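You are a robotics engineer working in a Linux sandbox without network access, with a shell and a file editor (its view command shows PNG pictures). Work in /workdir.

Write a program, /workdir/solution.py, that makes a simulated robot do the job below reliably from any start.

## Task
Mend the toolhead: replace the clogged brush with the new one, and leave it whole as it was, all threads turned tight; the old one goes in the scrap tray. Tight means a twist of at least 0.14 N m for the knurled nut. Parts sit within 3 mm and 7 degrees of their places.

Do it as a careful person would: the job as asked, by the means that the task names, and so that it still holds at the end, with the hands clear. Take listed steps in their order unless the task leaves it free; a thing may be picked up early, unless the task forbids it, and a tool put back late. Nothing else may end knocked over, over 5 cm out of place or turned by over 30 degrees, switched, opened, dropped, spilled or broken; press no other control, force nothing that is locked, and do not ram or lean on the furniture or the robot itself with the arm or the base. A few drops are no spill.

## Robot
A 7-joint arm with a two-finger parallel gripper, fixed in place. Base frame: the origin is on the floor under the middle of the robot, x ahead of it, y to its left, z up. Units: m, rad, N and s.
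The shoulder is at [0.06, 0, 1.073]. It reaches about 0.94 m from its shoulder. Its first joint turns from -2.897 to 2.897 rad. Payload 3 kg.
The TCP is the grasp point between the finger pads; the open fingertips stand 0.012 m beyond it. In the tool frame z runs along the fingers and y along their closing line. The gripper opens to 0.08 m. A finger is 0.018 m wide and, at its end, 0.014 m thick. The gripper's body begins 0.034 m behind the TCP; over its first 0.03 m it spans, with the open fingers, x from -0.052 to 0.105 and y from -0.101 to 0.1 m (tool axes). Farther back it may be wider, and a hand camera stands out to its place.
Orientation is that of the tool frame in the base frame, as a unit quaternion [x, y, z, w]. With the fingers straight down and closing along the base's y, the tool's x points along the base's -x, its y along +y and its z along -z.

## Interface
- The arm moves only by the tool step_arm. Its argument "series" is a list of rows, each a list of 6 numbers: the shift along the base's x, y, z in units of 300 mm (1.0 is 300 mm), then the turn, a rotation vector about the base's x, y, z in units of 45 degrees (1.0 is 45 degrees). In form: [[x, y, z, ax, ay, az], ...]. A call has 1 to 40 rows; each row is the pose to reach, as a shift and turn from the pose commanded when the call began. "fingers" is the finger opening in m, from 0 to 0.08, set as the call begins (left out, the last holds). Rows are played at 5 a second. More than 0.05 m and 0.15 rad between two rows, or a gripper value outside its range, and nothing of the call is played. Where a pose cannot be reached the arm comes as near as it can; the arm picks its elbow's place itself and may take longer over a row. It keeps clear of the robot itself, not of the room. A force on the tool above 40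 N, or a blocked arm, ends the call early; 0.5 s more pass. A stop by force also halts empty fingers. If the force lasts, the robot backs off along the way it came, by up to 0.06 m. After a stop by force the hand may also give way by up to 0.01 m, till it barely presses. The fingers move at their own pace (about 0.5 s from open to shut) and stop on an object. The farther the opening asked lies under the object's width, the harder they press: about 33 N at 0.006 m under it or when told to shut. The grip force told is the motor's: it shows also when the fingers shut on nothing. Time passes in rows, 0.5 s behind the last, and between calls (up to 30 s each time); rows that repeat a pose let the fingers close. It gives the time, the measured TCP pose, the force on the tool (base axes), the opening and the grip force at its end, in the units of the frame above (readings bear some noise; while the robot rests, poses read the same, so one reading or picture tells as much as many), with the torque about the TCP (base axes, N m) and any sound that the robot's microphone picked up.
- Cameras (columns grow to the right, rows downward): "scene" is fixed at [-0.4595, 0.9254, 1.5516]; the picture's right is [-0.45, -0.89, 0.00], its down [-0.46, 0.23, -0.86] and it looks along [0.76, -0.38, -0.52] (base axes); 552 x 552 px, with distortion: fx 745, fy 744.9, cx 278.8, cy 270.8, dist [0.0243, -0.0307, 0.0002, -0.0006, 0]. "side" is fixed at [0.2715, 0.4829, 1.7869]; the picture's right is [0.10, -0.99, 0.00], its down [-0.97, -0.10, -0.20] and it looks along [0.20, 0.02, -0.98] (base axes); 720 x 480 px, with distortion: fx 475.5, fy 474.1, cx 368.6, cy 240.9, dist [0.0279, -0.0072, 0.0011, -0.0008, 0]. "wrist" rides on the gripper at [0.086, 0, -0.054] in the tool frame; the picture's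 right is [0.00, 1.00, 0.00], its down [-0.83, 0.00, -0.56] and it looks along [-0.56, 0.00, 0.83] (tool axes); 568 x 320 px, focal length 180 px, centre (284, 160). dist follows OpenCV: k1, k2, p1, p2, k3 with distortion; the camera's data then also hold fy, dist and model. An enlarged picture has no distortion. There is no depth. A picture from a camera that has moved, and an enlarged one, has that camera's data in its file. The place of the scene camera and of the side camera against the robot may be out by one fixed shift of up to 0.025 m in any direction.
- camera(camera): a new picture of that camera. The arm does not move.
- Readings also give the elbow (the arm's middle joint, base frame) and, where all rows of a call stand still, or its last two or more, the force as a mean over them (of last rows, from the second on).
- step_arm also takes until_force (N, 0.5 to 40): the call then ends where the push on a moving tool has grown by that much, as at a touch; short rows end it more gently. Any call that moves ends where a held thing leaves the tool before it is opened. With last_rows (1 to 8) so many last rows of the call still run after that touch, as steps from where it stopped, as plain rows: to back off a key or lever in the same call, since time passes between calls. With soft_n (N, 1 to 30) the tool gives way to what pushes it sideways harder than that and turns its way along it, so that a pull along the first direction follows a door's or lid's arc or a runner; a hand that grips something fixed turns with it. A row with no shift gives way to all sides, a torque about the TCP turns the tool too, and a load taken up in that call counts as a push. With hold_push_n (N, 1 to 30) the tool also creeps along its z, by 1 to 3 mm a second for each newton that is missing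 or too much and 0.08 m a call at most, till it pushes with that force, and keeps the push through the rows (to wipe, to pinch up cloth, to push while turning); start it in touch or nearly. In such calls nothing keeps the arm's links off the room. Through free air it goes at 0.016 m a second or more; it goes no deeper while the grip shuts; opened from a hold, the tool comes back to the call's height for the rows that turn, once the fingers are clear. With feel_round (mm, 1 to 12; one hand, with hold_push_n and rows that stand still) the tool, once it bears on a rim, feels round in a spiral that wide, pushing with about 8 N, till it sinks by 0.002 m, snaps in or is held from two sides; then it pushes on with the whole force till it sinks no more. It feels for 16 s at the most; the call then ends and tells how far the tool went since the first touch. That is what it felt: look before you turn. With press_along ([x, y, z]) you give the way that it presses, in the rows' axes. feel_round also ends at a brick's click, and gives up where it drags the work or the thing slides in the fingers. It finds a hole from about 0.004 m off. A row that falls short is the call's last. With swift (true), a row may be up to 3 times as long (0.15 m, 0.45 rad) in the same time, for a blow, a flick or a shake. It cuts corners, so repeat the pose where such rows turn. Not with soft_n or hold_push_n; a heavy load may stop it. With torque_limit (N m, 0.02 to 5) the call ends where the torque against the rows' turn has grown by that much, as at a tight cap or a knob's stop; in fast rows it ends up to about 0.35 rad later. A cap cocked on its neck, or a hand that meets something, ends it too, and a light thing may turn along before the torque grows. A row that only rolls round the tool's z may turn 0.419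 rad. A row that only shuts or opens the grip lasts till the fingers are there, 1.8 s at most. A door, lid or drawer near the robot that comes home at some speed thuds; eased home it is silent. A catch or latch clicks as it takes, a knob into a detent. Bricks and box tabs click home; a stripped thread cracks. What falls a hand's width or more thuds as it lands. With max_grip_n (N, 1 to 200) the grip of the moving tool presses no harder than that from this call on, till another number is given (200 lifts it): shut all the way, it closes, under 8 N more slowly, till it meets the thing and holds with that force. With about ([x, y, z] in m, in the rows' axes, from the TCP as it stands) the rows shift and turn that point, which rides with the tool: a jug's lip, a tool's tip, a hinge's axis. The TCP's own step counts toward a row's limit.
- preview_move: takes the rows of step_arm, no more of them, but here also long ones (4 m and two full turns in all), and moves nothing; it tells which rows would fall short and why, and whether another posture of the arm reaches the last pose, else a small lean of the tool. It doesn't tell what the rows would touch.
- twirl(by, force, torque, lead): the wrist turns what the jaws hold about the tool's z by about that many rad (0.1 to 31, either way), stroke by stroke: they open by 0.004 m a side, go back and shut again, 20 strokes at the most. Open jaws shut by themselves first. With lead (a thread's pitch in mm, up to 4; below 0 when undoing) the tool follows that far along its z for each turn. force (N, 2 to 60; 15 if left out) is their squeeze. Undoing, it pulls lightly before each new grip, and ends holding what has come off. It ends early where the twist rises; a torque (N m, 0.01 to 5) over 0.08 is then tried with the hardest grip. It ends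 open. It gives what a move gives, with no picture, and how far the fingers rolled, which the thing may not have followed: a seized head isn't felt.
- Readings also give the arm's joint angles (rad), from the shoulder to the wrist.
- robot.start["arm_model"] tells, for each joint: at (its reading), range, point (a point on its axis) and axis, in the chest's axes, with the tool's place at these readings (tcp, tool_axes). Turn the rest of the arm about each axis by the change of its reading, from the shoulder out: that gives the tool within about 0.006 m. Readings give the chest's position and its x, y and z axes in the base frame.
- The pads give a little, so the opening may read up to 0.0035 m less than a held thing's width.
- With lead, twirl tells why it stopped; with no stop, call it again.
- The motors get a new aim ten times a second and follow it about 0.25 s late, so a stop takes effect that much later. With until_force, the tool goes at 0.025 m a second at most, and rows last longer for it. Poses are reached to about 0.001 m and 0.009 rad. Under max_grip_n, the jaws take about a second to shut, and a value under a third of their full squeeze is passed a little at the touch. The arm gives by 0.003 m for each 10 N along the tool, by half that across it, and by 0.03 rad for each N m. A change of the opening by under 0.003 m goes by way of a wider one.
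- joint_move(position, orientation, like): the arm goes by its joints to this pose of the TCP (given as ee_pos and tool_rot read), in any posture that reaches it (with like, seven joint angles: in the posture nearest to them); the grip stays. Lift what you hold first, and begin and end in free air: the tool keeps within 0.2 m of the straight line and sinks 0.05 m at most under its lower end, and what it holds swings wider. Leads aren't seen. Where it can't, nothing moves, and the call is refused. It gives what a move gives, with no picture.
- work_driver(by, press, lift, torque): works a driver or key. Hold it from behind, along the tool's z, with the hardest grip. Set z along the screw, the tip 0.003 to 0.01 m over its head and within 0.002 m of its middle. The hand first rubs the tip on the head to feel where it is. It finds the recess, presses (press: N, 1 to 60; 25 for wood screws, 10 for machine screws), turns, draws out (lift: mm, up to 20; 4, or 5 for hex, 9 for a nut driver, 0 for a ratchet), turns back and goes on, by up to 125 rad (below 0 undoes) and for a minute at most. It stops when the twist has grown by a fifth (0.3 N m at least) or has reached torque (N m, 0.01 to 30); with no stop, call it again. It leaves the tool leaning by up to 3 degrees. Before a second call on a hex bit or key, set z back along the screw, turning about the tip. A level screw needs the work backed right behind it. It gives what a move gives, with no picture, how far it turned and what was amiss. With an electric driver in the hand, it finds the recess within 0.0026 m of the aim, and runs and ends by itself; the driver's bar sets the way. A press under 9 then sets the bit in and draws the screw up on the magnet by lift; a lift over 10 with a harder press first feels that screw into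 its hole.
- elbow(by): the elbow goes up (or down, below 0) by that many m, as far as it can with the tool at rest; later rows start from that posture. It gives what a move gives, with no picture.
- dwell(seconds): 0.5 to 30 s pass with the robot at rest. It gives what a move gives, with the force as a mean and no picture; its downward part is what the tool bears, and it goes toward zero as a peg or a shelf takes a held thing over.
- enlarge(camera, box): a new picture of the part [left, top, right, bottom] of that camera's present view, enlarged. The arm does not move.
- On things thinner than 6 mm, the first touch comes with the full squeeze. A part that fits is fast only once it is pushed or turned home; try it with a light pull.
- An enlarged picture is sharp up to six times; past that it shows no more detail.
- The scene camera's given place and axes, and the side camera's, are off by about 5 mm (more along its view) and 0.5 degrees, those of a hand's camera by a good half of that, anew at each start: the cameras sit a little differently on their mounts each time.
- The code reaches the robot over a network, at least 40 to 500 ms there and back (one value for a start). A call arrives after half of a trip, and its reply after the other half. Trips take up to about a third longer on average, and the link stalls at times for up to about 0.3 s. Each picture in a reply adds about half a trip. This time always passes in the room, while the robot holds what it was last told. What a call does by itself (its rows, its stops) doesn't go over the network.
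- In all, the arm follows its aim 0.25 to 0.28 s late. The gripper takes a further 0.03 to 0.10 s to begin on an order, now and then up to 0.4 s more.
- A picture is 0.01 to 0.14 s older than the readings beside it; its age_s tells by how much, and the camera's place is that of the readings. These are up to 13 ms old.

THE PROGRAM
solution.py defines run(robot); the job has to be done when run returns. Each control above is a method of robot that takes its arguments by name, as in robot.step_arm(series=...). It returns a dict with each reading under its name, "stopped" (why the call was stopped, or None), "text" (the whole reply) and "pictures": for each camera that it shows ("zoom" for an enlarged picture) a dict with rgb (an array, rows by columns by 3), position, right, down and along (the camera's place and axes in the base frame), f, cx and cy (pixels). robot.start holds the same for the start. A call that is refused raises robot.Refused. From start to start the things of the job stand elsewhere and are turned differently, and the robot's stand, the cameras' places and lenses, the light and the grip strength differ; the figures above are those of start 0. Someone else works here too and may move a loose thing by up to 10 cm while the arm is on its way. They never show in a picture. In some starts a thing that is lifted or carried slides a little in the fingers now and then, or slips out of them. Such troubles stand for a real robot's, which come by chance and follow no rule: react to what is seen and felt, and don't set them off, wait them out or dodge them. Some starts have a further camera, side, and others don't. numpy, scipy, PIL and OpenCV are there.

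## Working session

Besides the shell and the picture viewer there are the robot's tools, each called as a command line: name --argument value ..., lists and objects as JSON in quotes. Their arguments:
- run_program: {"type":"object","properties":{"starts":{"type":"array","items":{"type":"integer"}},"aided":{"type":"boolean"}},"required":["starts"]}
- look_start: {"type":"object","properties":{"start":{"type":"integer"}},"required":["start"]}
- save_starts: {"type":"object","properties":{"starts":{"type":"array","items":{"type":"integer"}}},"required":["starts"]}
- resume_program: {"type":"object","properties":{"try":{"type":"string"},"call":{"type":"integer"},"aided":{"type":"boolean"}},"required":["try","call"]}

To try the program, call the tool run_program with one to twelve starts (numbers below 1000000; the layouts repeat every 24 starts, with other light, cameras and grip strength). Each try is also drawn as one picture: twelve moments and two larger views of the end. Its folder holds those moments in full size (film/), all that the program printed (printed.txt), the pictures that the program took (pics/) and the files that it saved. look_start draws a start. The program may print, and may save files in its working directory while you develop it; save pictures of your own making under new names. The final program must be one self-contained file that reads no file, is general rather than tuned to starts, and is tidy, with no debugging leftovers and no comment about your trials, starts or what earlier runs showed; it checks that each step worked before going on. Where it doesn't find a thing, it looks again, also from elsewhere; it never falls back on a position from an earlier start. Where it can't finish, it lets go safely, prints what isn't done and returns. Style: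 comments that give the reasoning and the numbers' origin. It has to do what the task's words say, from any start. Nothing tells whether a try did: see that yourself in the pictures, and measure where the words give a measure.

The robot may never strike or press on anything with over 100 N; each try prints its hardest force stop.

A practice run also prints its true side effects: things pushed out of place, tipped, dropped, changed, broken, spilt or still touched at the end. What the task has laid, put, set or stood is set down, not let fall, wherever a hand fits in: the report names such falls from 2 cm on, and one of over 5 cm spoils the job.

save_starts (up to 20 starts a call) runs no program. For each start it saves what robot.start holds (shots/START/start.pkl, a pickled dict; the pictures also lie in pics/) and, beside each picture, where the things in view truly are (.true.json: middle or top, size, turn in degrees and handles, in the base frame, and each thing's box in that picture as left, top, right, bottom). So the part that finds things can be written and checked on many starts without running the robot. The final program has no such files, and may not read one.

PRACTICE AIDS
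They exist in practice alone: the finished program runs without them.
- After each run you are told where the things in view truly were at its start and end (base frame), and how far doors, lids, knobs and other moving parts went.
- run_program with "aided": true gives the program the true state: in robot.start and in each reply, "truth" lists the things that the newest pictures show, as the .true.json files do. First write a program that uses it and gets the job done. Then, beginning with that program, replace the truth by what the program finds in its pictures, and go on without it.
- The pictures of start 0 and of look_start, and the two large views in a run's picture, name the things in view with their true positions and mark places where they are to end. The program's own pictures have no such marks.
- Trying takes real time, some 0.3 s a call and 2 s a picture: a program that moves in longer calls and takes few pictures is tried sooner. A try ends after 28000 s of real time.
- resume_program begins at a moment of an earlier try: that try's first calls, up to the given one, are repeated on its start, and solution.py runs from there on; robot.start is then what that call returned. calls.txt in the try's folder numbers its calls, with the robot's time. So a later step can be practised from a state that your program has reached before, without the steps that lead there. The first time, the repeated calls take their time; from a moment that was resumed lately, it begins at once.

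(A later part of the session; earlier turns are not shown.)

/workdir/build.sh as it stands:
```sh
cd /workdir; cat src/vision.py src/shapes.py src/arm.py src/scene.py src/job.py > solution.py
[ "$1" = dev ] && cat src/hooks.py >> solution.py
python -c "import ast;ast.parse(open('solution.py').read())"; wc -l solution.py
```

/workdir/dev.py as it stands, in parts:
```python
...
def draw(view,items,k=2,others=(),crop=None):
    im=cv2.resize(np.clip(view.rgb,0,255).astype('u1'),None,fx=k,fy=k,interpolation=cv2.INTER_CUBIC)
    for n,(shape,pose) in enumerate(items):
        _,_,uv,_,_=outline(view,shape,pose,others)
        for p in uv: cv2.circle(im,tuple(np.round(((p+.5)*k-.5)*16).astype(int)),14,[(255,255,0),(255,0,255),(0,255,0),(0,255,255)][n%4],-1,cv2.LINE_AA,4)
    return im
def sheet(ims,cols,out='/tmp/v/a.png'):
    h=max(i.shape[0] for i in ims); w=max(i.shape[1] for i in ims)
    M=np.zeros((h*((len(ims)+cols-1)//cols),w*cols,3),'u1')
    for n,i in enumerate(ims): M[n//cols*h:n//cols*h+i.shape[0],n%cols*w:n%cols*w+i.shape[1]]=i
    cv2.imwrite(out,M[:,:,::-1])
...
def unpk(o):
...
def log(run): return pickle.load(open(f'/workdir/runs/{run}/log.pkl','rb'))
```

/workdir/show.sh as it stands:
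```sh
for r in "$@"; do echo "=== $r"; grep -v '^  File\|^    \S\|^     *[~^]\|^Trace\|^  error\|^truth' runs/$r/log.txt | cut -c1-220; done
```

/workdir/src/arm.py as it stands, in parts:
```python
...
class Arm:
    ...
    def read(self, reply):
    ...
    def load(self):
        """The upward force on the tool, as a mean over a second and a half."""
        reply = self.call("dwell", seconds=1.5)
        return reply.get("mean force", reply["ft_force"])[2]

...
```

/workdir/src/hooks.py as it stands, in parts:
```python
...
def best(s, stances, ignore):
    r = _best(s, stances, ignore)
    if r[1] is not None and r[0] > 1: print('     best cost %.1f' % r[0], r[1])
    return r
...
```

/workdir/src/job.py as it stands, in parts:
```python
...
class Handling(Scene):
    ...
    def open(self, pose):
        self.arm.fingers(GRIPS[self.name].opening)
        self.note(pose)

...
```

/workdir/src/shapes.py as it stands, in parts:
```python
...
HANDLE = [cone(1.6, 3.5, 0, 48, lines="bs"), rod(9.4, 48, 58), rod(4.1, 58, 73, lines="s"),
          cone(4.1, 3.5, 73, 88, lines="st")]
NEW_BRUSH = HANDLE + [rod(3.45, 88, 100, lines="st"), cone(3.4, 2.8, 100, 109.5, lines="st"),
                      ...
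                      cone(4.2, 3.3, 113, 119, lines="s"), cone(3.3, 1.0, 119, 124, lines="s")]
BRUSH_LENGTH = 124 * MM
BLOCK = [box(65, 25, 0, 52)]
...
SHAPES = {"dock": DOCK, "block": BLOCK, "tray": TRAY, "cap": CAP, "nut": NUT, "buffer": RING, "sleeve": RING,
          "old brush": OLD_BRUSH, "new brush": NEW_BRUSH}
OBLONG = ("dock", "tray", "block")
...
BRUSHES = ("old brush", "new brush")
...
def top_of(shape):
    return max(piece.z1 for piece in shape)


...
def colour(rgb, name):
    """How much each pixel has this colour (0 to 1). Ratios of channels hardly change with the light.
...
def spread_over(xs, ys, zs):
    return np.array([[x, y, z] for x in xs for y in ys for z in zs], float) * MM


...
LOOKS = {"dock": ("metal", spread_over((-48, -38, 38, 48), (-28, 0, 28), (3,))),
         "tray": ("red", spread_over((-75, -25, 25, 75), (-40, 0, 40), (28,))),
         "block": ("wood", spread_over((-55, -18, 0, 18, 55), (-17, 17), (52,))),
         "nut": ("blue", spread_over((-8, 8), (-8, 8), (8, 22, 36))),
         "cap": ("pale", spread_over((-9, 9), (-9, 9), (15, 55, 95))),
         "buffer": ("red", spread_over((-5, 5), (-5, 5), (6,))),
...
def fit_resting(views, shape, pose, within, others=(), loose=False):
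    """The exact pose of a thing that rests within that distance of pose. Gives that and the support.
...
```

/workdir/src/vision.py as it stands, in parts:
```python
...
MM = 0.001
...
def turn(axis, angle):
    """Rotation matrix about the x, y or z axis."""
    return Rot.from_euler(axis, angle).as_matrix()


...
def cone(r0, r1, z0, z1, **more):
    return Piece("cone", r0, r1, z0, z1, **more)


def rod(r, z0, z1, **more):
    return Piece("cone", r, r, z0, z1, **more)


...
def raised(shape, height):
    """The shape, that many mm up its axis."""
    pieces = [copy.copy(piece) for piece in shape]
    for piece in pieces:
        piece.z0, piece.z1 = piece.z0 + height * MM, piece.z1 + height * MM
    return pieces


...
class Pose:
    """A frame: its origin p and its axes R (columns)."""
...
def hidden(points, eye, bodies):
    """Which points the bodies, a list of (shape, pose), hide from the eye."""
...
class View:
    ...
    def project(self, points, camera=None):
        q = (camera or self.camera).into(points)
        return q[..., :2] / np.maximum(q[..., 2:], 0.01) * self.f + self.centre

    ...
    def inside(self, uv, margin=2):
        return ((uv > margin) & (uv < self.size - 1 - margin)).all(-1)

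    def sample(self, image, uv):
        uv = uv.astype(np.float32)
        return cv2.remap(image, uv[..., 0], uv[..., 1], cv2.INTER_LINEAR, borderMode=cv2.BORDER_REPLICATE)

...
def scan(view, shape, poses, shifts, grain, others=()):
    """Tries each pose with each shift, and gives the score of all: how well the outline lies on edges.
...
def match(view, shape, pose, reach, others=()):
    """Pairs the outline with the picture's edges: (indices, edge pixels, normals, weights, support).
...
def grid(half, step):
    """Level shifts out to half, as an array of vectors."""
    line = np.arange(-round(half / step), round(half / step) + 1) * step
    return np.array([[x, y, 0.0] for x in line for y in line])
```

```bash
cd /workdir && python - <<'EOF'
s=open('src/shapes.py').read()
i=s.index('          cone(4.1, 3.5, 73, 88, lines="st")]'); j=s.index('BRUSH_LENGTH =')
s=s[:i]+'''          cone(4.1, 3.5, 73, 87, lines="st")]
NEW_BRUSH = HANDLE + [rod(3.45, 87, 99, lines="st"), cone(3.4, 2.8, 99, 108.5, lines="st"),
                      cone(2.8, 3.3, 108.5, 112.5, lines="s"), cone(3.3, 2.6, 112.5, 118, lines="s"),
                      cone(2.6, 0.8, 118, 123, lines="s")]
OLD_BRUSH = HANDLE + [rod(3.7, 87, 109, lines="s"), cone(3.7, 4.2, 109, 113, lines="s"),
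                      cone(4.2, 3.3, 113, 119, lines="s"), cone(3.3, 1.2, 119, 123, lines="s")]
'''+s[j:]
open('src/shapes.py','w').write(s)
EOF
bash build.sh dev
```

```text
1883 solution.py
```

run_program --starts '[0,3,5,6,8,9,10,11,1,2,4,7]' --aided true

```text
start 0: the program ran to its end; ended at 573 s after 282 calls; force stops 0; side effects: old brush was dropped, not set down; picture: runs/025_start0/film.png
truly, at the start (base frame, m): new brush middle [0.364, 0.485, 0.806], turned -29.0 degrees; knurled nut middle [0.474, 0.474, 0.834], turned -45.0 degrees; storage cap middle [0.474, 0.474, 0.849], turned -45.0 degrees; clogged brush middle [0.474, 0.474, 0.832], turned -45.0 degrees; scrap tray top [0.754, 0.394, 0.744], turned -15.0 degrees; toolhead body middle [0.474, 0.474, 0.783], turned -45.0 degrees
truly, at the end (base frame, m): new brush middle [0.437, 0.537, 0.748], turned 169.0 degrees; rubber buffer middle [0.401, 0.532, 0.746], turned -26.0 degrees; brass sleeve middle [0.331, 0.703, 0.751], turned -33.0 degrees; knurled nut middle [0.629, 0.17, 0.762], turned -127.0 degrees; storage cap middle [0.259, 0.729, 0.762], turned 178.0 degrees; clogged brush middle [0.687, 0.537, 0.749], turned -42.0 degrees; scrap tray top [0.754, 0.394, 0.744], turned -15.0 degrees; brush block middle [0.333, 0.502, 0.766], turned -29.0 degrees; toolhead body middle [0.474, 0.474, 0.783], turned -44.0 degrees; leaflet middle [0.563, 0.721, 0.873], turned -54.0 degrees
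END |

start 3: the program ran to its end; ended at 631 s after 274 calls; force stops 0; side effects: old brush was dropped, not set down; picture: runs/025_start3/film.png
truly, at the start (base frame, m): new brush middle [0.47, 0.591, 0.806], turned -57.0 degrees; knurled nut middle [0.474, 0.474, 0.834], turned -45.0 degrees; storage cap middle [0.474, 0.474, 0.849], turned -45.0 degrees; clogged brush middle [0.474, 0.474, 0.832], turned -45.0 degrees; scrap tray top [0.544, 0.29, 0.744], turned -23.0 degrees; toolhead body middle [0.474, 0.474, 0.783], turned -45.0 degrees; brush block middle [0.451, 0.62, 0.766], turned -57.0 degrees; scrap tray middle [0.544, 0.29, 0.755], turned -23.0 degrees
truly, at the end (base frame, m): new brush middle [0.386, 0.448, 0.748], turned 177.0 degrees; rubber buffer middle [0.511, 0.56, 0.751], turned -134.0 degrees; brass sleeve middle [0.481, 0.55, 0.751], turned 17.0 degrees; knurled nut middle [0.282, 0.679, 0.762], turned 167.0 degrees; storage cap middle [0.322, 0.504, 0.762], turned -74.0 degrees; clogged brush middle [0.575, 0.414, 0.748], turned -55.0 degrees; scrap tray top [0.544, 0.29, 0.744], turned -23.0 degrees; toolhead body middle [0.474, 0.474, 0.783], turned -45.0 degrees; brush block middle [0.451, 0.62, 0.766], turned -57.0 degrees; scrap tray middle [0.544, 0.29, 0.755], turned -23.0 degrees
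END |

start 5: the program ran to its end; ended at 622 s after 282 calls; force stops 0; side effects: pen nut on the floor; pen guard on the floor; old brush was dropped, not set down; picture: runs/025_start5/film.png
truly, at the start (base frame, m): new brush middle [0.434, 0.784, 0.806], turned -40.0 degrees; knurled nut middle [0.509, 0.58, 0.834], turned -45.0 degrees; storage cap middle [0.509, 0.58, 0.849], turned -45.0 degrees; clogged brush middle [0.509, 0.58, 0.832], turned -45.0 degrees; scrap tray top [0.703, 0.353, 0.744], turned -22.0 degrees; toolhead body middle [0.509, 0.58, 0.783], turned -45.0 degrees; brush block middle [0.408, 0.807, 0.766], turned -40.0 degrees
truly, at the end (base frame, m): new brush middle [0.412, 0.651, 0.748], turned -38.0 degrees; rubber buffer middle [0.463, 0.669, 0.746], turned 132.0 degrees; brass sleeve middle [0.416, 0.716, 0.746], turned -40.0 degrees; knurled nut middle [0.282, 0.252, 0.016], turned 133.0 degrees; storage cap middle [-0.12, 0.479, 0.022], turned -99.0 degrees; clogged brush middle [0.667, 0.382, 0.762], turned -19.0 degrees; scrap tray top [0.703, 0.353, 0.744], turned -22.0 degrees; toolhead body middle [0.509, 0.58, 0.783], turned -45.0 degrees; brush block middle [0.408, 0.807, 0.766], turned -40.0 degrees; leaflet middle [0.726, 0.662, 0.873], turned -46.0 degrees
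END |

start 6: the program ran to its end; ended at 692 s after 286 calls; force stops 0; side effects: old brush was dropped, not set down; picture: runs/025_start6/film.png
truly, at the start (base frame, m): new brush middle [0.396, 0.672, 0.806], turned -34.0 degrees; knurled nut middle [0.544, 0.615, 0.834], turned -45.0 degrees; storage cap middle [0.544, 0.615, 0.849], turned -45.0 degrees; clogged brush middle [0.544, 0.615, 0.832], turned -45.0 degrees; scrap tray top [0.62, 0.39, 0.744], turned -57.0 degrees; brush block middle [0.366, 0.691, 0.766], turned -34.0 degrees
truly, at the end (base frame, m): new brush middle [0.516, 0.633, 0.795], turned -37.0 degrees; rubber buffer middle [0.519, 0.63, 0.802], turned -47.0 degrees; brass sleeve middle [0.523, 0.628, 0.813], turned -49.0 degrees; knurled nut middle [0.47, 0.562, 0.756], turned 138.0 degrees; storage cap middle [0.675, 0.358, 0.798], turned -59.0 degrees; clogged brush middle [0.639, 0.373, 0.761], turned -57.0 degrees; scrap tray top [0.62, 0.39, 0.744], turned -57.0 degrees; toolhead body middle [0.545, 0.615, 0.783], turned -45.0 degrees; brush block middle [0.366, 0.691, 0.766], turned -34.0 degrees; scrap tray middle [0.62, 0.39, 0.755], turned -57.0 degrees; leaflet middle [0.765, 0.768, 0.873], turned -61.0 degrees
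END |

start 8: the program ran to its end; ended at 550 s after 269 calls; force stops 0; side effects: old brush was dropped, not set down; picture: runs/025_start8/film.png
truly, at the start (base frame, m): new brush middle [0.447, 0.751, 0.806], turned -40.0 degrees; knurled nut middle [0.474, 0.474, 0.834], turned -45.0 degrees; storage cap middle [0.474, 0.474, 0.849], turned -45.0 degrees; clogged brush middle [0.474, 0.474, 0.832], turned -45.0 degrees; scrap tray top [0.634, 0.337, 0.744], turned -64.0 degrees
truly, at the end (base frame, m): new brush middle [0.338, 0.619, 0.748], turned 103.0 degrees; rubber buffer middle [0.453, 0.727, 0.798], turned -46.0 degrees; knurled nut middle [0.407, 0.726, 0.756], turned 143.0 degrees; storage cap middle [0.407, 0.561, 0.762], turned -91.0 degrees; clogged brush middle [0.635, 0.376, 0.752], turned 170.0 degrees; scrap tray top [0.634, 0.337, 0.744], turned -64.0 degrees; brush block middle [0.422, 0.775, 0.766], turned -39.0 degrees; toolhead body middle [0.474, 0.473, 0.783], turned -45.0 degrees
END |

start 9: the program ran to its end; ended at 673 s after 268 calls; force stops 0; side effects: old brush was dropped, not set down; picture: runs/025_start9/film.png
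truly, at the start (base frame, m): new brush middle [0.365, 0.582, 0.806], turned -49.0 degrees; knurled nut middle [0.509, 0.438, 0.834], turned -45.0 degrees; storage cap middle [0.509, 0.438, 0.849], turned -45.0 degrees; clogged brush middle [0.509, 0.438, 0.832], turned -45.0 degrees; scrap tray top [0.738, 0.173, 0.744], turned -10.0 degrees; toolhead body middle [0.509, 0.438, 0.783], turned -45.0 degrees; brush block middle [0.342, 0.609, 0.766], turned -49.0 degrees
truly, at the end (base frame, m): new brush middle [0.516, 0.625, 0.748], turned -131.0 degrees; rubber buffer middle [0.426, 0.522, 0.746], turned -27.0 degrees; brass sleeve middle [0.406, 0.556, 0.751], turned 98.0 degrees; knurled nut middle [0.169, 0.127, 0.062], turned 121.0 degrees; storage cap middle [0.162, 0.76, 0.762], turned 13.0 degrees; clogged brush middle [0.707, 0.415, 0.748], turned -118.0 degrees; scrap tray top [0.738, 0.173, 0.744], turned -10.0 degrees; brush block middle [0.342, 0.609, 0.766], turned -49.0 degrees; toolhead body middle [0.509, 0.438, 0.783], turned -45.0 degrees; leaflet middle [0.768, 0.51, 0.873], turned -45.0 degrees
END |

start 10: the program ran to its end; ended at 305 s after 116 calls; force stops 0; side effects: none; picture: runs/025_start10/film.png
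truly, at the start (base frame, m): new brush middle [0.326, 0.521, 0.806], turned -84.0 degrees; knurled nut middle [0.438, 0.438, 0.834], turned -45.0 degrees; storage cap middle [0.438, 0.438, 0.849], turned -45.0 degrees; clogged brush middle [0.438, 0.438, 0.832], turned -45.0 degrees; scrap tray top [0.672, 0.322, 0.744], turned -70.0 degrees
truly, at the end (base frame, m): new brush middle [0.326, 0.521, 0.806], turned -84.0 degrees; rubber buffer middle [0.439, 0.437, 0.834], turned -45.0 degrees; brass sleeve middle [0.439, 0.437, 0.846], turned -45.0 degrees; knurled nut middle [0.376, 0.258, 0.762], turned 86.0 degrees; storage cap middle [0.556, 0.159, 0.762], turned -103.0 degrees; clogged brush middle [0.439, 0.438, 0.832], turned -45.0 degrees; scrap tray top [0.672, 0.322, 0.744], turned -70.0 degrees; toolhead body middle [0.438, 0.438, 0.783], turned -45.0 degrees; brush block middle [0.322, 0.555, 0.766], turned -84.0 degrees; scrap tray middle [0.672, 0.322, 0.755], turned -70.0 degrees; leaflet middle [0.58, 0.745, 0.873], turned -40.0 degrees
EXC Trouble('a pose is out of reach') |

start 11: the program ran to its end; ended at 544 s after 269 calls; force stops 0; side effects: old brush was dropped, not set down; picture: runs/025_start11/film.png
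truly, at the start (base frame, m): new brush middle [0.449, 0.602, 0.806], turned -64.0 degrees; knurled nut middle [0.544, 0.544, 0.834], turned -45.0 degrees; storage cap middle [0.544, 0.544, 0.849], turned -45.0 degrees; clogged brush middle [0.544, 0.544, 0.832], turned -45.0 degrees; scrap tray top [0.793, 0.338, 0.744], turned -32.0 degrees; toolhead body middle [0.544, 0.544, 0.783], turned -45.0 degrees
truly, at the end (base frame, m): new brush middle [0.641, 0.612, 0.748], turned 108.0 degrees; rubber buffer middle [0.512, 0.57, 0.755], turned 25.0 degrees; brass sleeve middle [0.523, 0.65, 0.751], turned 66.0 degrees; knurled nut middle [0.568, 0.466, 0.762], turned 170.0 degrees; storage cap middle [0.363, 0.508, 0.762], turned 57.0 degrees; clogged brush middle [0.6, 0.408, 0.748], turned -25.0 degrees; scrap tray top [0.793, 0.338, 0.744], turned -32.0 degrees; toolhead body middle [0.545, 0.545, 0.783], turned -45.0 degrees; brush block middle [0.433, 0.634, 0.766], turned -64.0 degrees; leaflet middle [0.749, 0.789, 0.873], turned -32.0 degrees; scrap tray middle [0.793, 0.338, 0.755], turned -32.0 degrees
END |

start 1: the program ran to its end; ended at 873 s after 481 calls; force stops 0; side effects: none; picture: runs/025_start1/film.png
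truly, at the start (base frame, m): new brush middle [0.297, 0.768, 0.806], turned -56.0 degrees; knurled nut middle [0.474, 0.615, 0.834], turned -45.0 degrees; storage cap middle [0.474, 0.615, 0.849], turned -45.0 degrees; clogged brush middle [0.474, 0.615, 0.832], turned -45.0 degrees; scrap tray top [0.695, 0.425, 0.744], turned -37.0 degrees
truly, at the end (base frame, m): new brush middle [0.473, 0.616, 0.832], turned -49.0 degrees; knurled nut middle [0.473, 0.615, 0.834], turned -27.0 degrees; storage cap middle [0.473, 0.615, 0.849], turned -65.0 degrees; clogged brush middle [0.69, 0.425, 0.752], turned -167.0 degrees; scrap tray top [0.697, 0.426, 0.744], turned -37.0 degrees; scrap tray middle [0.697, 0.426, 0.755], turned -37.0 degrees; toolhead body middle [0.473, 0.615, 0.783], turned -45.0 degrees
END | Trouble: a part slipped from the fingers | Trouble: the fingers missed the nut | The toolhead is mended, and the old brush is in the tray.

start 2: the program ran to its end; ended at 864 s after 357 calls; force stops 0; side effects: none; picture: runs/025_start2/film.png
truly, at the start (base frame, m): new brush middle [0.406, 0.696, 0.806], turned -13.0 degrees; knurled nut middle [0.438, 0.509, 0.834], turned -45.0 degrees; storage cap middle [0.438, 0.509, 0.849], turned -45.0 degrees; clogged brush middle [0.438, 0.509, 0.832], turned -45.0 degrees; scrap tray top [0.559, 0.382, 0.744], turned -18.0 degrees
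truly, at the end (base frame, m): new brush middle [0.407, 0.697, 0.806], turned -14.0 degrees; rubber buffer middle [0.407, 0.696, 0.808], turned 157.0 degrees; brass sleeve middle [0.407, 0.696, 0.82], turned 158.0 degrees; knurled nut middle [0.294, 0.553, 0.762], turned -165.0 degrees; storage cap middle [0.165, 0.68, 0.794], turned -57.0 degrees; clogged brush middle [0.562, 0.381, 0.752], turned -87.0 degrees; scrap tray top [0.558, 0.382, 0.744], turned -18.0 degrees; brush block middle [0.372, 0.705, 0.766], turned -13.0 degrees; toolhead body middle [0.438, 0.509, 0.783], turned -45.0 degrees; leaflet middle [0.708, 0.722, 0.873], turned -27.0 degrees; scrap tray middle [0.558, 0.382, 0.755], turned -18.0 degrees
END | Trouble: the new brush is not where it should be | Stopping: the sleeve is nowhere to be seen | Not done: the new brush is not fitted; the buffer is not fitted; the sleeve is not fitted;

start 4: the program ran to its end; ended at 827 s after 409 calls; force stops 0; side effects: none; picture: runs/025_start4/film.png
truly, at the start (base frame, m): new brush middle [0.453, 0.61, 0.806], turned -50.0 degrees; knurled nut middle [0.58, 0.58, 0.834], turned -45.0 degrees; storage cap middle [0.58, 0.58, 0.849], turned -45.0 degrees; clogged brush middle [0.58, 0.58, 0.832], turned -45.0 degrees; scrap tray top [0.776, 0.434, 0.744], turned -17.0 degrees
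truly, at the end (base frame, m): new brush middle [0.58, 0.579, 0.832], turned 50.0 degrees; knurled nut middle [0.579, 0.58, 0.834], turned -63.0 degrees; storage cap middle [0.579, 0.58, 0.849], turned -154.0 degrees; clogged brush middle [0.773, 0.434, 0.752], turned 87.0 degrees; scrap tray top [0.777, 0.435, 0.744], turned -17.0 degrees; scrap tray middle [0.777, 0.435, 0.755], turned -17.0 degrees; toolhead body middle [0.579, 0.58, 0.783], turned -45.0 degrees; brush block middle [0.431, 0.638, 0.766], turned -50.0 degrees
END | The toolhead is mended, and the old brush is in the tray.

start 7: the program ran to its end; ended at 820 s after 419 calls; force stops 0; side effects: none; picture: runs/025_start7/film.png
truly, at the start (base frame, m): new brush middle [0.579, 0.628, 0.806], turned -23.0 degrees; knurled nut middle [0.58, 0.509, 0.834], turned -45.0 degrees; storage cap middle [0.58, 0.509, 0.849], turned -45.0 degrees; clogged brush middle [0.58, 0.509, 0.832], turned -45.0 degrees; scrap tray top [0.743, 0.33, 0.744], turned -34.0 degrees; toolhead body middle [0.58, 0.509, 0.783], turned -45.0 degrees
truly, at the end (base frame, m): new brush middle [0.581, 0.509, 0.832], turned -17.0 degrees; knurled nut middle [0.58, 0.509, 0.834], turned -65.0 degrees; storage cap middle [0.58, 0.509, 0.849], turned -65.0 degrees; clogged brush middle [0.739, 0.332, 0.752], turned 56.0 degrees; scrap tray top [0.744, 0.33, 0.744], turned -34.0 degrees; scrap tray middle [0.744, 0.33, 0.755], turned -34.0 degrees; toolhead body middle [0.58, 0.509, 0.783], turned -44.0 degrees; brush block middle [0.547, 0.642, 0.766], turned -23.0 degrees; leaflet middle [0.757, 0.709, 0.873], turned -45.0 degrees
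END | The toolhead is mended, and the old brush is in the tray.
```

```bash
cd /workdir; bash show.sh 025_start1 | grep -v "TOUCH\|dwell" | grep -B3 -A12 "^Trouble" | cut -c1-170; bash show.sh 025_start2 | grep -v "TOUCH\|dwell" | sed -n '/take new brush/,$p' | cut -c1-200 | head -16;  grep -A14 "^Traceback" runs/025_start10/log.txt | grep File | cut -c1-150; grep -B4 "^Traceback" runs/025_start10/log.txt | cut -c1-250
```

```text
  #270 measure nut ok sup 0.84  d=[0.2 0.1 0. ] err [ 1.2 -0.1  0.6] tilt 0/0
  #283 shut ['nut'] w 0.0314 [ 0.0002 -0.      0.0457]
   #288 step_arm p=[0.5169, 0.4795, 0.9013] w=0.0000/29.7 F=[0.9, -0.5, 0.5] stopped in row 2: the held thing left the tool 
Trouble: a part slipped from the fingers
== find nut call 292 t 516 real 937 cpu 54 lost ['nut']
  #294 glance moved=False {'block': 'err [ 5.3 -2.   0.6] tilt 0/0', 'nut': 'err [ 11.1 -17.4 115.6] tilt 0/0'}
  #296 glance moved=False {'block': 'err [ 5.3 -2.   0.6] tilt 0/0', 'nut': 'err [ 11.1 -17.4 115.6] tilt 0/0'}
  #296 guesses nut [([0.505, 0.495, 0.763], 'err [-1.  -2.   0.6] tilt 0/0')]
  #300 locate nut ok sup 0.77  d=[ -10.6   17.6 -115.8] err [ 0.7  0.2 -0.2] tilt 0/0
== take nut call 300 t 537 real 958 cpu 56 
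  #303 glance moved=False {'block': 'err [ 5.3 -2.   0.6] tilt 0/0'}
  #303 at [0.5069 0.4973 0.7858] yaw 73 (rel 25) tilt 0 slack 0.129
  #304 measure nut ok sup 0.78  d=[-0.3 -0.1  0. ] err [ 0.4  0.1 -0.2] tilt 0/0
Trouble: the fingers missed the nut
== find nut call 322 t 569 real 988 cpu 59 lost ['nut']
  #324 glance moved=True {'block': 'err [ 5.3 -2.   0.6] tilt 0/0'}
  #327 glance moved=False {'block': 'err [ 5.3 -2.   0.6] tilt 0/0'}
  #327 guesses nut [([0.54, 0.545, 0.763], 'err [ 3.  -2.   0.6] tilt 0/0')]
  #332 locate nut ok sup 0.86  d=[-0.6 -0.8  0.8] err [ 0.3 -0.5  0.6] tilt 0/0
== take nut call 332 t 589 real 1010 cpu 62 
     best cost 5.4 [0.5374 0.5464 0.7866 2.5109 0.3   ]
  #335 glance moved=False {'block': 'err [ 5.3 -2.   0.6] tilt 0/0'}
  #335 at [0.5374 0.5464 0.7866] yaw 134 (rel 85) tilt 0 slack 0.073
  #336 measure nut ok sup 0.78  d=[ 0.5 -0.   0. ] err [ 0.9 -0.5  0.6] tilt 0/0
  #349 shut ['nut'] w 0.0311 [-0.0005 -0.      0.0462]
== nut_on call 357 t 627 real 1052 cpu 64 
== take new brush call 246 t 518 real 890 cpu 50 
     best cost 1.6 [0.4064 0.6962 0.8433 0.4982 0.    ]
     best cost 2.1 [0.4064 0.6962 0.8433 3.4653 0.3   ]
  #248 at [0.4064 0.6962 0.8433] yaw 29 (rel -35) tilt 0 slack 0.025
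  #249 measure new brush NO sup 0.39  d=[ 0.7 -0.6 -0. ] err [ 0.1 -1.4 -0.2] tilt 0/0
Trouble: the new brush is not where it should be
== find new brush call 251 t 531 real 904 cpu 54 lost ['new brush', 'buffer', 'sleeve']
  #256 guesses new brush [([0.665, 0.635, 0.75], 'err [258.  -62.1 -56.3] tilt 90/0'), ([0.407, 0.697, 0.806], 'err [ 0.3 -0.5 -0.2] tilt 0/0')]
  #261 locate new brush ok sup 0.48  d=[313.3 -87.8   6.5] err [257.7 -61.2 -55.8] tilt 91/0
== find buffer call 261 t 584 real 1043 cpu 159 lost ['buffer', 'sleeve']
  #266 guesses buffer [([0.465, 0.36, 0.751], 'err [  58.  -336.1  -57.2] tilt 90/0')]
  #271 locate buffer NO sup 0.40  d=[  49.6 -329.2  -55.9] err [  56.4 -328.6  -61.6] tilt 90/0
  #275 glance moved=True {'tray': 'err [ 9.4 31.4 -0.5] tilt 0/0'}
  #277 glance moved=True {}
  #277 guesses buffer [([0.46, 0.345, 0.751], 'err [  53.  -351.1  -57.2] tilt 90/0')]
  #283 locate buffer NO sup 0.30  d=[  51.7 -342.   -41.9] err [  47.  -343.4  -47.6] tilt 90/0
  File "solution.py", line 1869, in run
  File "solution.py", line 1843, in collect
  File "solution.py", line 1348, in take
  File "solution.py", line 1319, in grip
  File "solution.py", line 1772, in g
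  File "solution.py", line 1048, in approach
   #110 step_arm p=[0.4714, 0.3161, 0.9706] w=0.0433/0.0 F=[-0.08, -0.14, -0.3]  {'heard': 'thud'}
   #111 dwell p=[0.4714, 0.3161, 0.9705] w=0.0433/0.0 F=[-0.04, 0.31, 0.09]  
dropped ['nut'] [0.4688 0.3146 0.9234]
   #113 step_arm p=[0.3951, 0.3913, 0.944] w=0.0502/0.1 F=[-0.8, -0.4, 0.2]  {'out of reach, approached as far as the arm can': 'row 11 (row 11: joint 6 at its end (1 is at the shoulder); short by 0.005 m and 0.052 rad)'}
Traceback (most recent call last):
```

```bash
cd /workdir && cat > t3.py <<'EOF'
from dev import *
ims=[]
for kind,name,d,T in log('025_start2'):
    if kind=='measure' and name=='new brush':
        views,old,P,sup,others,parts=unpk(d)
        sh=[pc for n,h in parts.items() for pc in raised(SHAPES[n],h/MM)]
        if views[0].no==249: ims.append(draw(views[0],[(sh,P)],k=3,others=others)[:,400:1300])
L=[x for x in log('025_start3') if x[0]=='collect'][0]; D=unpk(L[2])
ims.append(np.vstack([np.clip(cv2.resize(v.rgb,None,fx=1.5,fy=1.5),0,255).astype('u1') for v in D['wide']['buffer'][:2]]))
sheet(ims,2)
EOF
python t3.py; tail -3 runs/025_start10/calls.txt | cut -c1-300; grep -h "^cap\|^nut\|^buffer\|^sleeve\|^old\|^new" runs/025_start{0,3,5,6,8,9,11}/log.txt | python -c "
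import sys,re,ast,numpy as np
for l in sys.stdin:
    m=re.match(r'(.*?) \[(.*?)\] (\{.*\})',l); p=np.array(m[2].split(),float); t=ast.literal_eval(m[3]); print(m[1][:9].ljust(9),'h %.2f dist %.2f z %.3f tilt %s'%(p[2]-.74,np.hypot(*(p-t['centre'])[:2]),t['centre'][2],t['tilt']))" | sort | awk '{printf "%s%s", $0, (NR%3? " | ":"\n")}'
```

```text
114 303.8 s dwell
115 304.1 s camera
116 304.5 s camera
buffer    h 0.19 dist 0.00 z 0.798 tilt 0 | buffer    h 0.19 dist 0.01 z 0.755 tilt 90 | buffer    h 0.19 dist 0.03 z 0.746 tilt 180
buffer    h 0.19 dist 0.05 z 0.746 tilt 0 | buffer    h 0.19 dist 0.05 z 0.746 tilt 0 | buffer    h 0.19 dist 0.05 z 0.751 tilt 90
buffer    h 0.19 dist 0.13 z 0.802 tilt 15 | cap       h 0.18 dist 0.00 z 0.798 tilt 0 | cap       h 0.18 dist 0.09 z 0.762 tilt 90
cap       h 0.18 dist 0.11 z 0.762 tilt 90 | cap       h 0.19 dist 0.06 z 0.762 tilt 90 | cap       h 0.19 dist 0.07 z 0.762 tilt 90
cap       h 0.19 dist 0.10 z 0.762 tilt 90 | cap       h 0.19 dist 0.43 z 0.022 tilt 90 | new brush h 0.18 dist 0.07 z 0.748 tilt 96
new brush h 0.18 dist 0.09 z 0.748 tilt 96 | new brush h 0.18 dist 0.11 z 0.748 tilt 96 | new brush h 0.18 dist 0.12 z 0.748 tilt 96
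new brush h 0.18 dist 0.13 z 0.748 tilt 96 | new brush h 0.18 dist 0.14 z 0.748 tilt 96 | new brush h 0.19 dist 0.01 z 0.795 tilt 28
nut       h 0.18 dist 0.01 z 0.756 tilt 90 | nut       h 0.18 dist 0.02 z 0.762 tilt 0 | nut       h 0.18 dist 0.04 z 0.762 tilt 0
nut       h 0.18 dist 0.16 z 0.756 tilt 90 | nut       h 0.18 dist 0.34 z 0.016 tilt 90 | nut       h 0.18 dist 0.43 z 0.062 tilt 90
nut       h 0.19 dist 0.29 z 0.762 tilt 180 | old brush h 0.18 dist 0.07 z 0.752 tilt 96 | old brush h 0.18 dist 0.08 z 0.748 tilt 96
old brush h 0.18 dist 0.08 z 0.748 tilt 96 | old brush h 0.18 dist 0.08 z 0.761 tilt 76 | old brush h 0.18 dist 0.08 z 0.762 tilt 105
old brush h 0.18 dist 0.13 z 0.749 tilt 93 | old brush h 0.18 dist 0.22 z 0.748 tilt 96 | sleeve    h 0.19 dist 0.00 z 0.810 tilt 0
sleeve    h 0.19 dist 0.01 z 0.751 tilt 90 | sleeve    h 0.19 dist 0.03 z 0.751 tilt 90 | sleeve    h 0.19 dist 0.08 z 0.751 tilt 90
sleeve    h 0.19 dist 0.10 z 0.746 tilt 0 | sleeve    h 0.19 dist 0.13 z 0.813 tilt 15 | sleeve    h 0.19 dist 0.22 z 0.751 tilt 90
```

View /tmp/v/a.png

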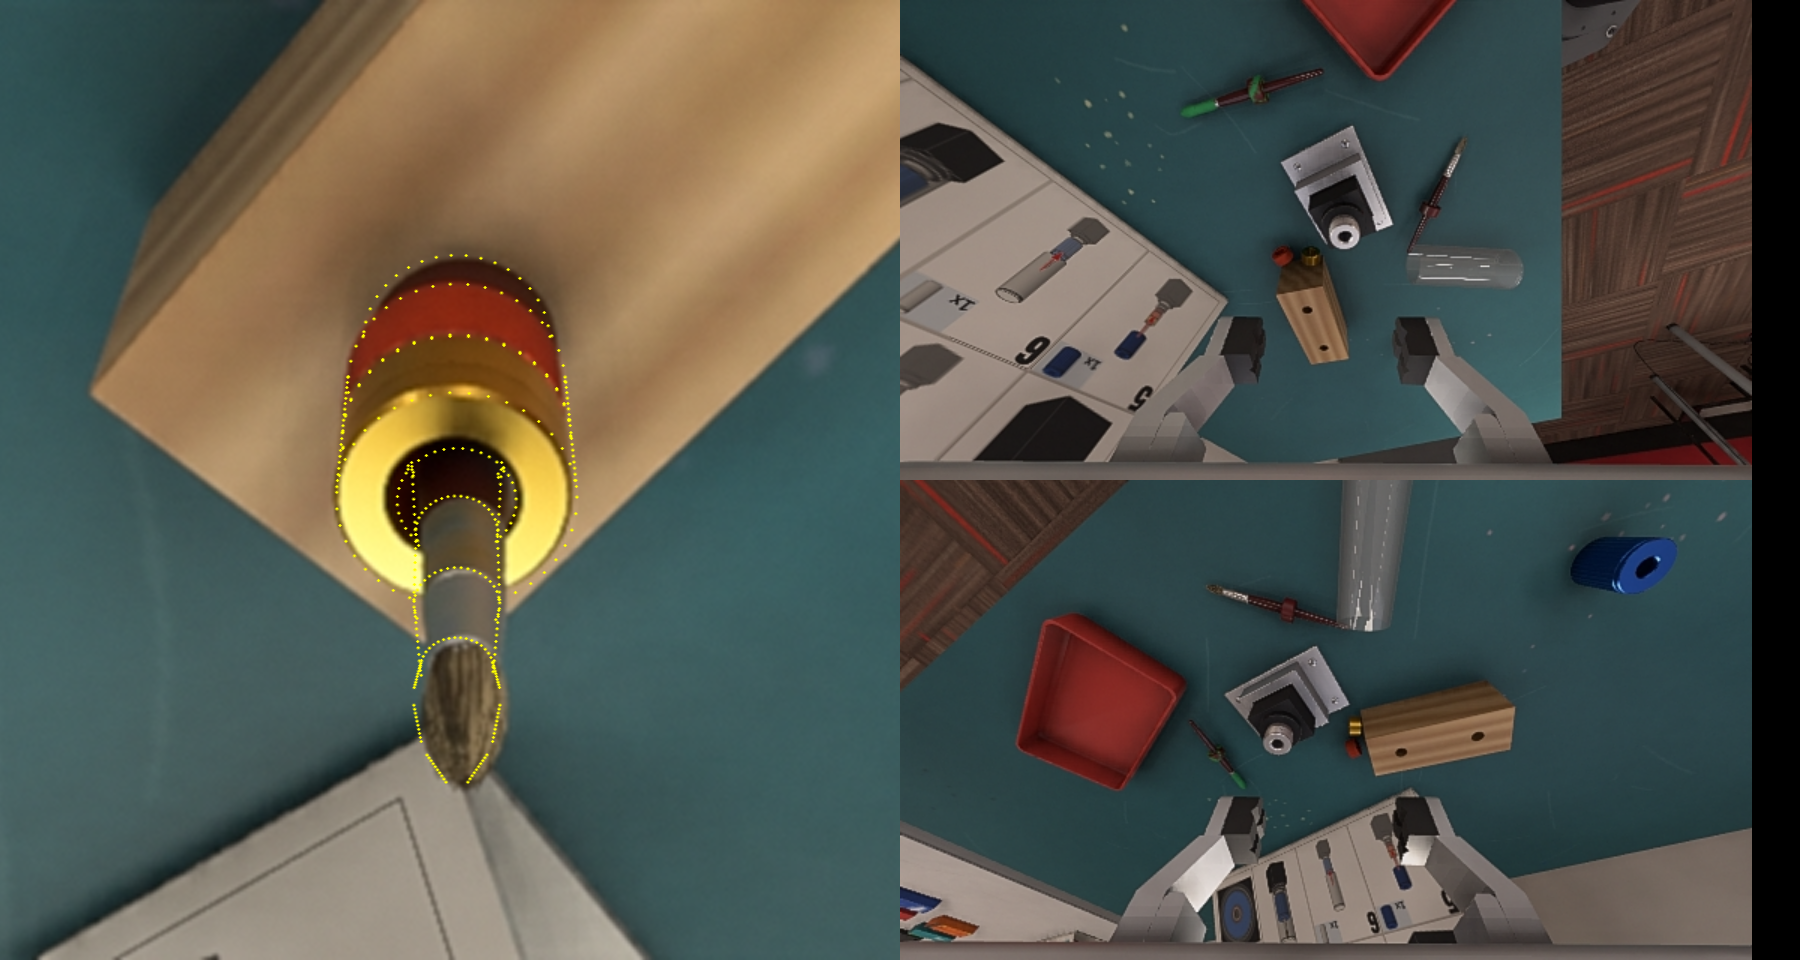

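```bash
cd /workdir
cat > gt.py <<'EOF'
from dev import *
import glob
NAMES = {'cap':'storage cap','nut':'knurled nut','old brush':'clogged brush','new brush':'new brush','buffer':'rubber buffer','sleeve':'brass sleeve'}
out={}; ims=[]
for f in sorted(glob.glob('runs/025*')):
    L=[x for x in log(f[5:]) if x[0]=='collect']
    if not L: continue
    D=unpk(L[0][2]); T=L[0][3]; G={}
    for name,views in D['near'].items():
        if not views: continue
        t=T[NAMES[name]]; sh=SHAPES[name]; c=np.array(t['centre']); best=(-9,None)
        for d in np.radians(np.arange(0,360,3)) if 5<t['tilt']<175 else [0]:
            R=turn('z',d)@turn('y',np.radians(t['tilt'])); P=Pose(c-top_of(sh)/2*R[:,2],R)
            s=sum(scan(v,sh,[P],grid(MM,MM),2*MM).max() for v in views)
            if s>best[0]: best=(s,P)
        P,sup=fit_resting(views,sh,best[1],2*MM,loose=True); G[name]=P
        im=draw(views[0],[(sh,P)],k=1)[:,84:484].copy(); cv2.putText(im,'%s %s %.2f'%(f[14:],name,sup),(3,16),0,.6,(255,255,255),2); ims.append(im)
    out[f[5:]]=(L[0][2],{n:('pose',P.p,P.R) for n,P in G.items()})
pickle.dump(out,open('drops.pkl','wb'))
sheet([cv2.resize(i,None,fx=.8,fy=.8,interpolation=cv2.INTER_AREA) for i in ims],7)
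EOF
python gt.py
```

```text
(no output)
```

View /tmp/v/a.png

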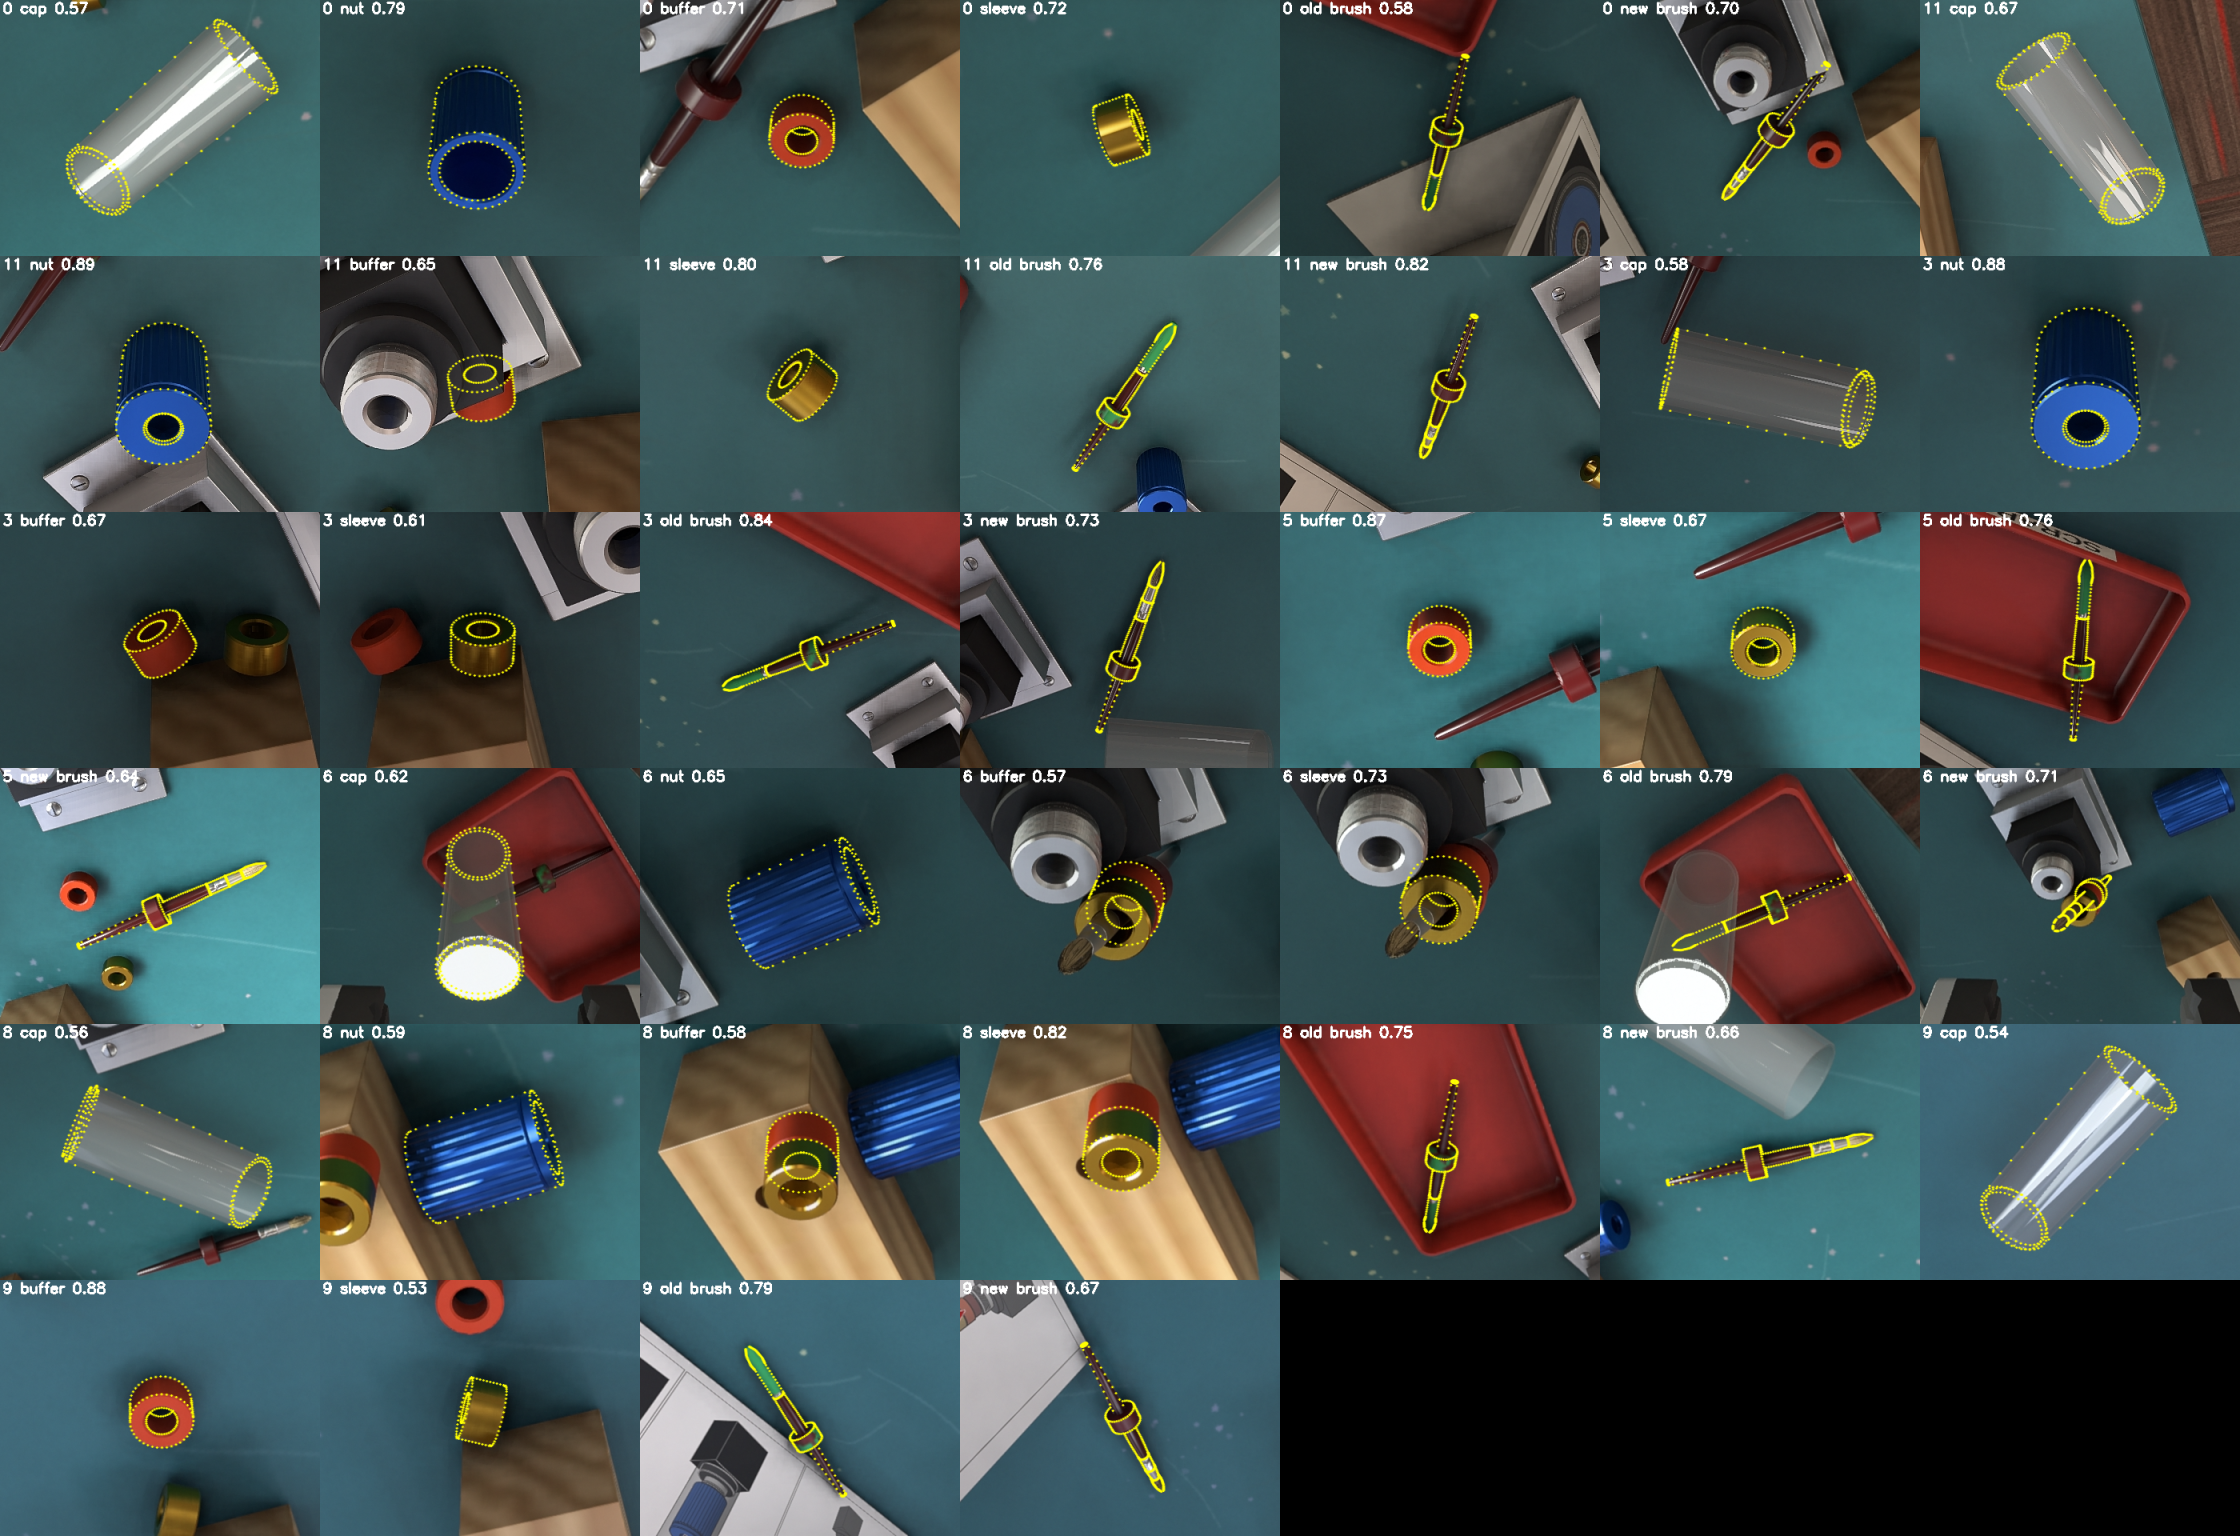

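```bash
cd /workdir && cat > t3.py <<'EOF'
from dev import *
X=pickle.load(open('drops.pkl','rb')); R={}
def feat(v,pts,bodies):
    uv=v.project(pts); ok=v.inside(uv)&~hidden(pts,v.camera.p,[v.hand,*bodies])
    rgb=v.sample(v.rgb,uv[None])[0][ok]; r,g,b=(rgb+4).T
    ref=np.median(v.rgb.max(2)[colour(v.rgb,'table')>.5])
    return np.c_[(g-r)/(g+r),(g-b)/(g+b),rgb.max(1)/ref]
for run,(D,G) in X.items():
    D=unpk(D); G=unpk(G); fixed=[(SHAPES[n],D['places'][n]) for n in OBLONG]
    views=sum(D['wide'].values(),[])
    for n,P in G.items():
        oth=fixed+[(SHAPES[m],Q) for m,Q in G.items() if m!=n]
        vs=[v for v in views if np.linalg.norm(v.camera.p-P.p)<.4]
        if n in BRUSHES: sets={'handle':spread_over((0,),(0,),(15,25,35,44,64,72,80)),'tip '+n:spread_over((0,),(0,),(95,100,105,112,116))}
        else: sets={n:LOOKS[n][1]}
        for k,m in sets.items():
            for v in vs: R.setdefault(k,[]).append(feat(v,P.out(m),oth))
    for v in views:
        R.setdefault('tray',[]).append(feat(v,D['places']['tray'].out(LOOKS['tray'][1]),[]))
        R.setdefault('block',[]).append(feat(v,D['places']['block'].out(spread_over((-55,-18,0,18,55),(-20,20),(10,30,50))),[]))
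        R.setdefault('table',[]).append(feat(v,D['places']['dock'].out(spread_over((-90,90),(-70,70),(0,))),fixed))
for k,a in R.items():
    a=np.vstack(a); print(k.ljust(14),len(a),*[np.percentile(a[:,i],[5,20,50,80,95]).round(2) for i in range(3)])
EOF
python t3.py
```

```text
cap            809 [-0.07 -0.01  0.01  0.03  0.04] [-0.04 -0.    0.    0.01  0.02] [1.1  1.25 1.49 1.9  2.54]
nut            741 [0.16 0.29 0.36 0.52 0.61] [-0.42 -0.36 -0.33 -0.29 -0.16] [0.52 0.66 1.22 1.63 2.16]
buffer         300 [-0.7  -0.55 -0.47 -0.41 -0.3 ] [0.08 0.14 0.2  0.27 0.38] [0.57 0.88 1.37 1.71 2.14]
sleeve         356 [-0.19 -0.15 -0.11 -0.08 -0.03] [0.17 0.32 0.44 0.57 0.72] [0.34 0.6  1.17 1.85 2.58]
handle         1183 [-0.37 -0.28 -0.18 -0.1  -0.02] [-0.05 -0.01  0.01  0.03  0.09] [0.42 0.56 0.7  0.92 1.31]
tip old brush  350 [-0.03  0.26  0.37  0.4   0.42] [0.06 0.2  0.24 0.25 0.27] [0.75 1.03 1.28 1.46 1.7 ]
tip new brush  499 [-0.08 -0.05 -0.03 -0.01  0.  ] [-0.02  0.02  0.03  0.11  0.15] [0.86 1.15 1.52 1.86 2.35]
tray           980 [-0.59 -0.54 -0.48 -0.42 -0.21] [-0.    0.03  0.05  0.08  0.12] [0.65 0.89 1.18 1.6  1.87]
block          3238 [-0.16 -0.13 -0.11 -0.09 -0.06] [0.1  0.14 0.17 0.2  0.23] [0.74 1.07 1.8  2.19 2.5 ]
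table          415 [-0.06  0.15  0.21  0.24  0.29] [-0.07 -0.03 -0.02 -0.    0.04] [0.71 0.85 0.99 1.05 1.33]
```

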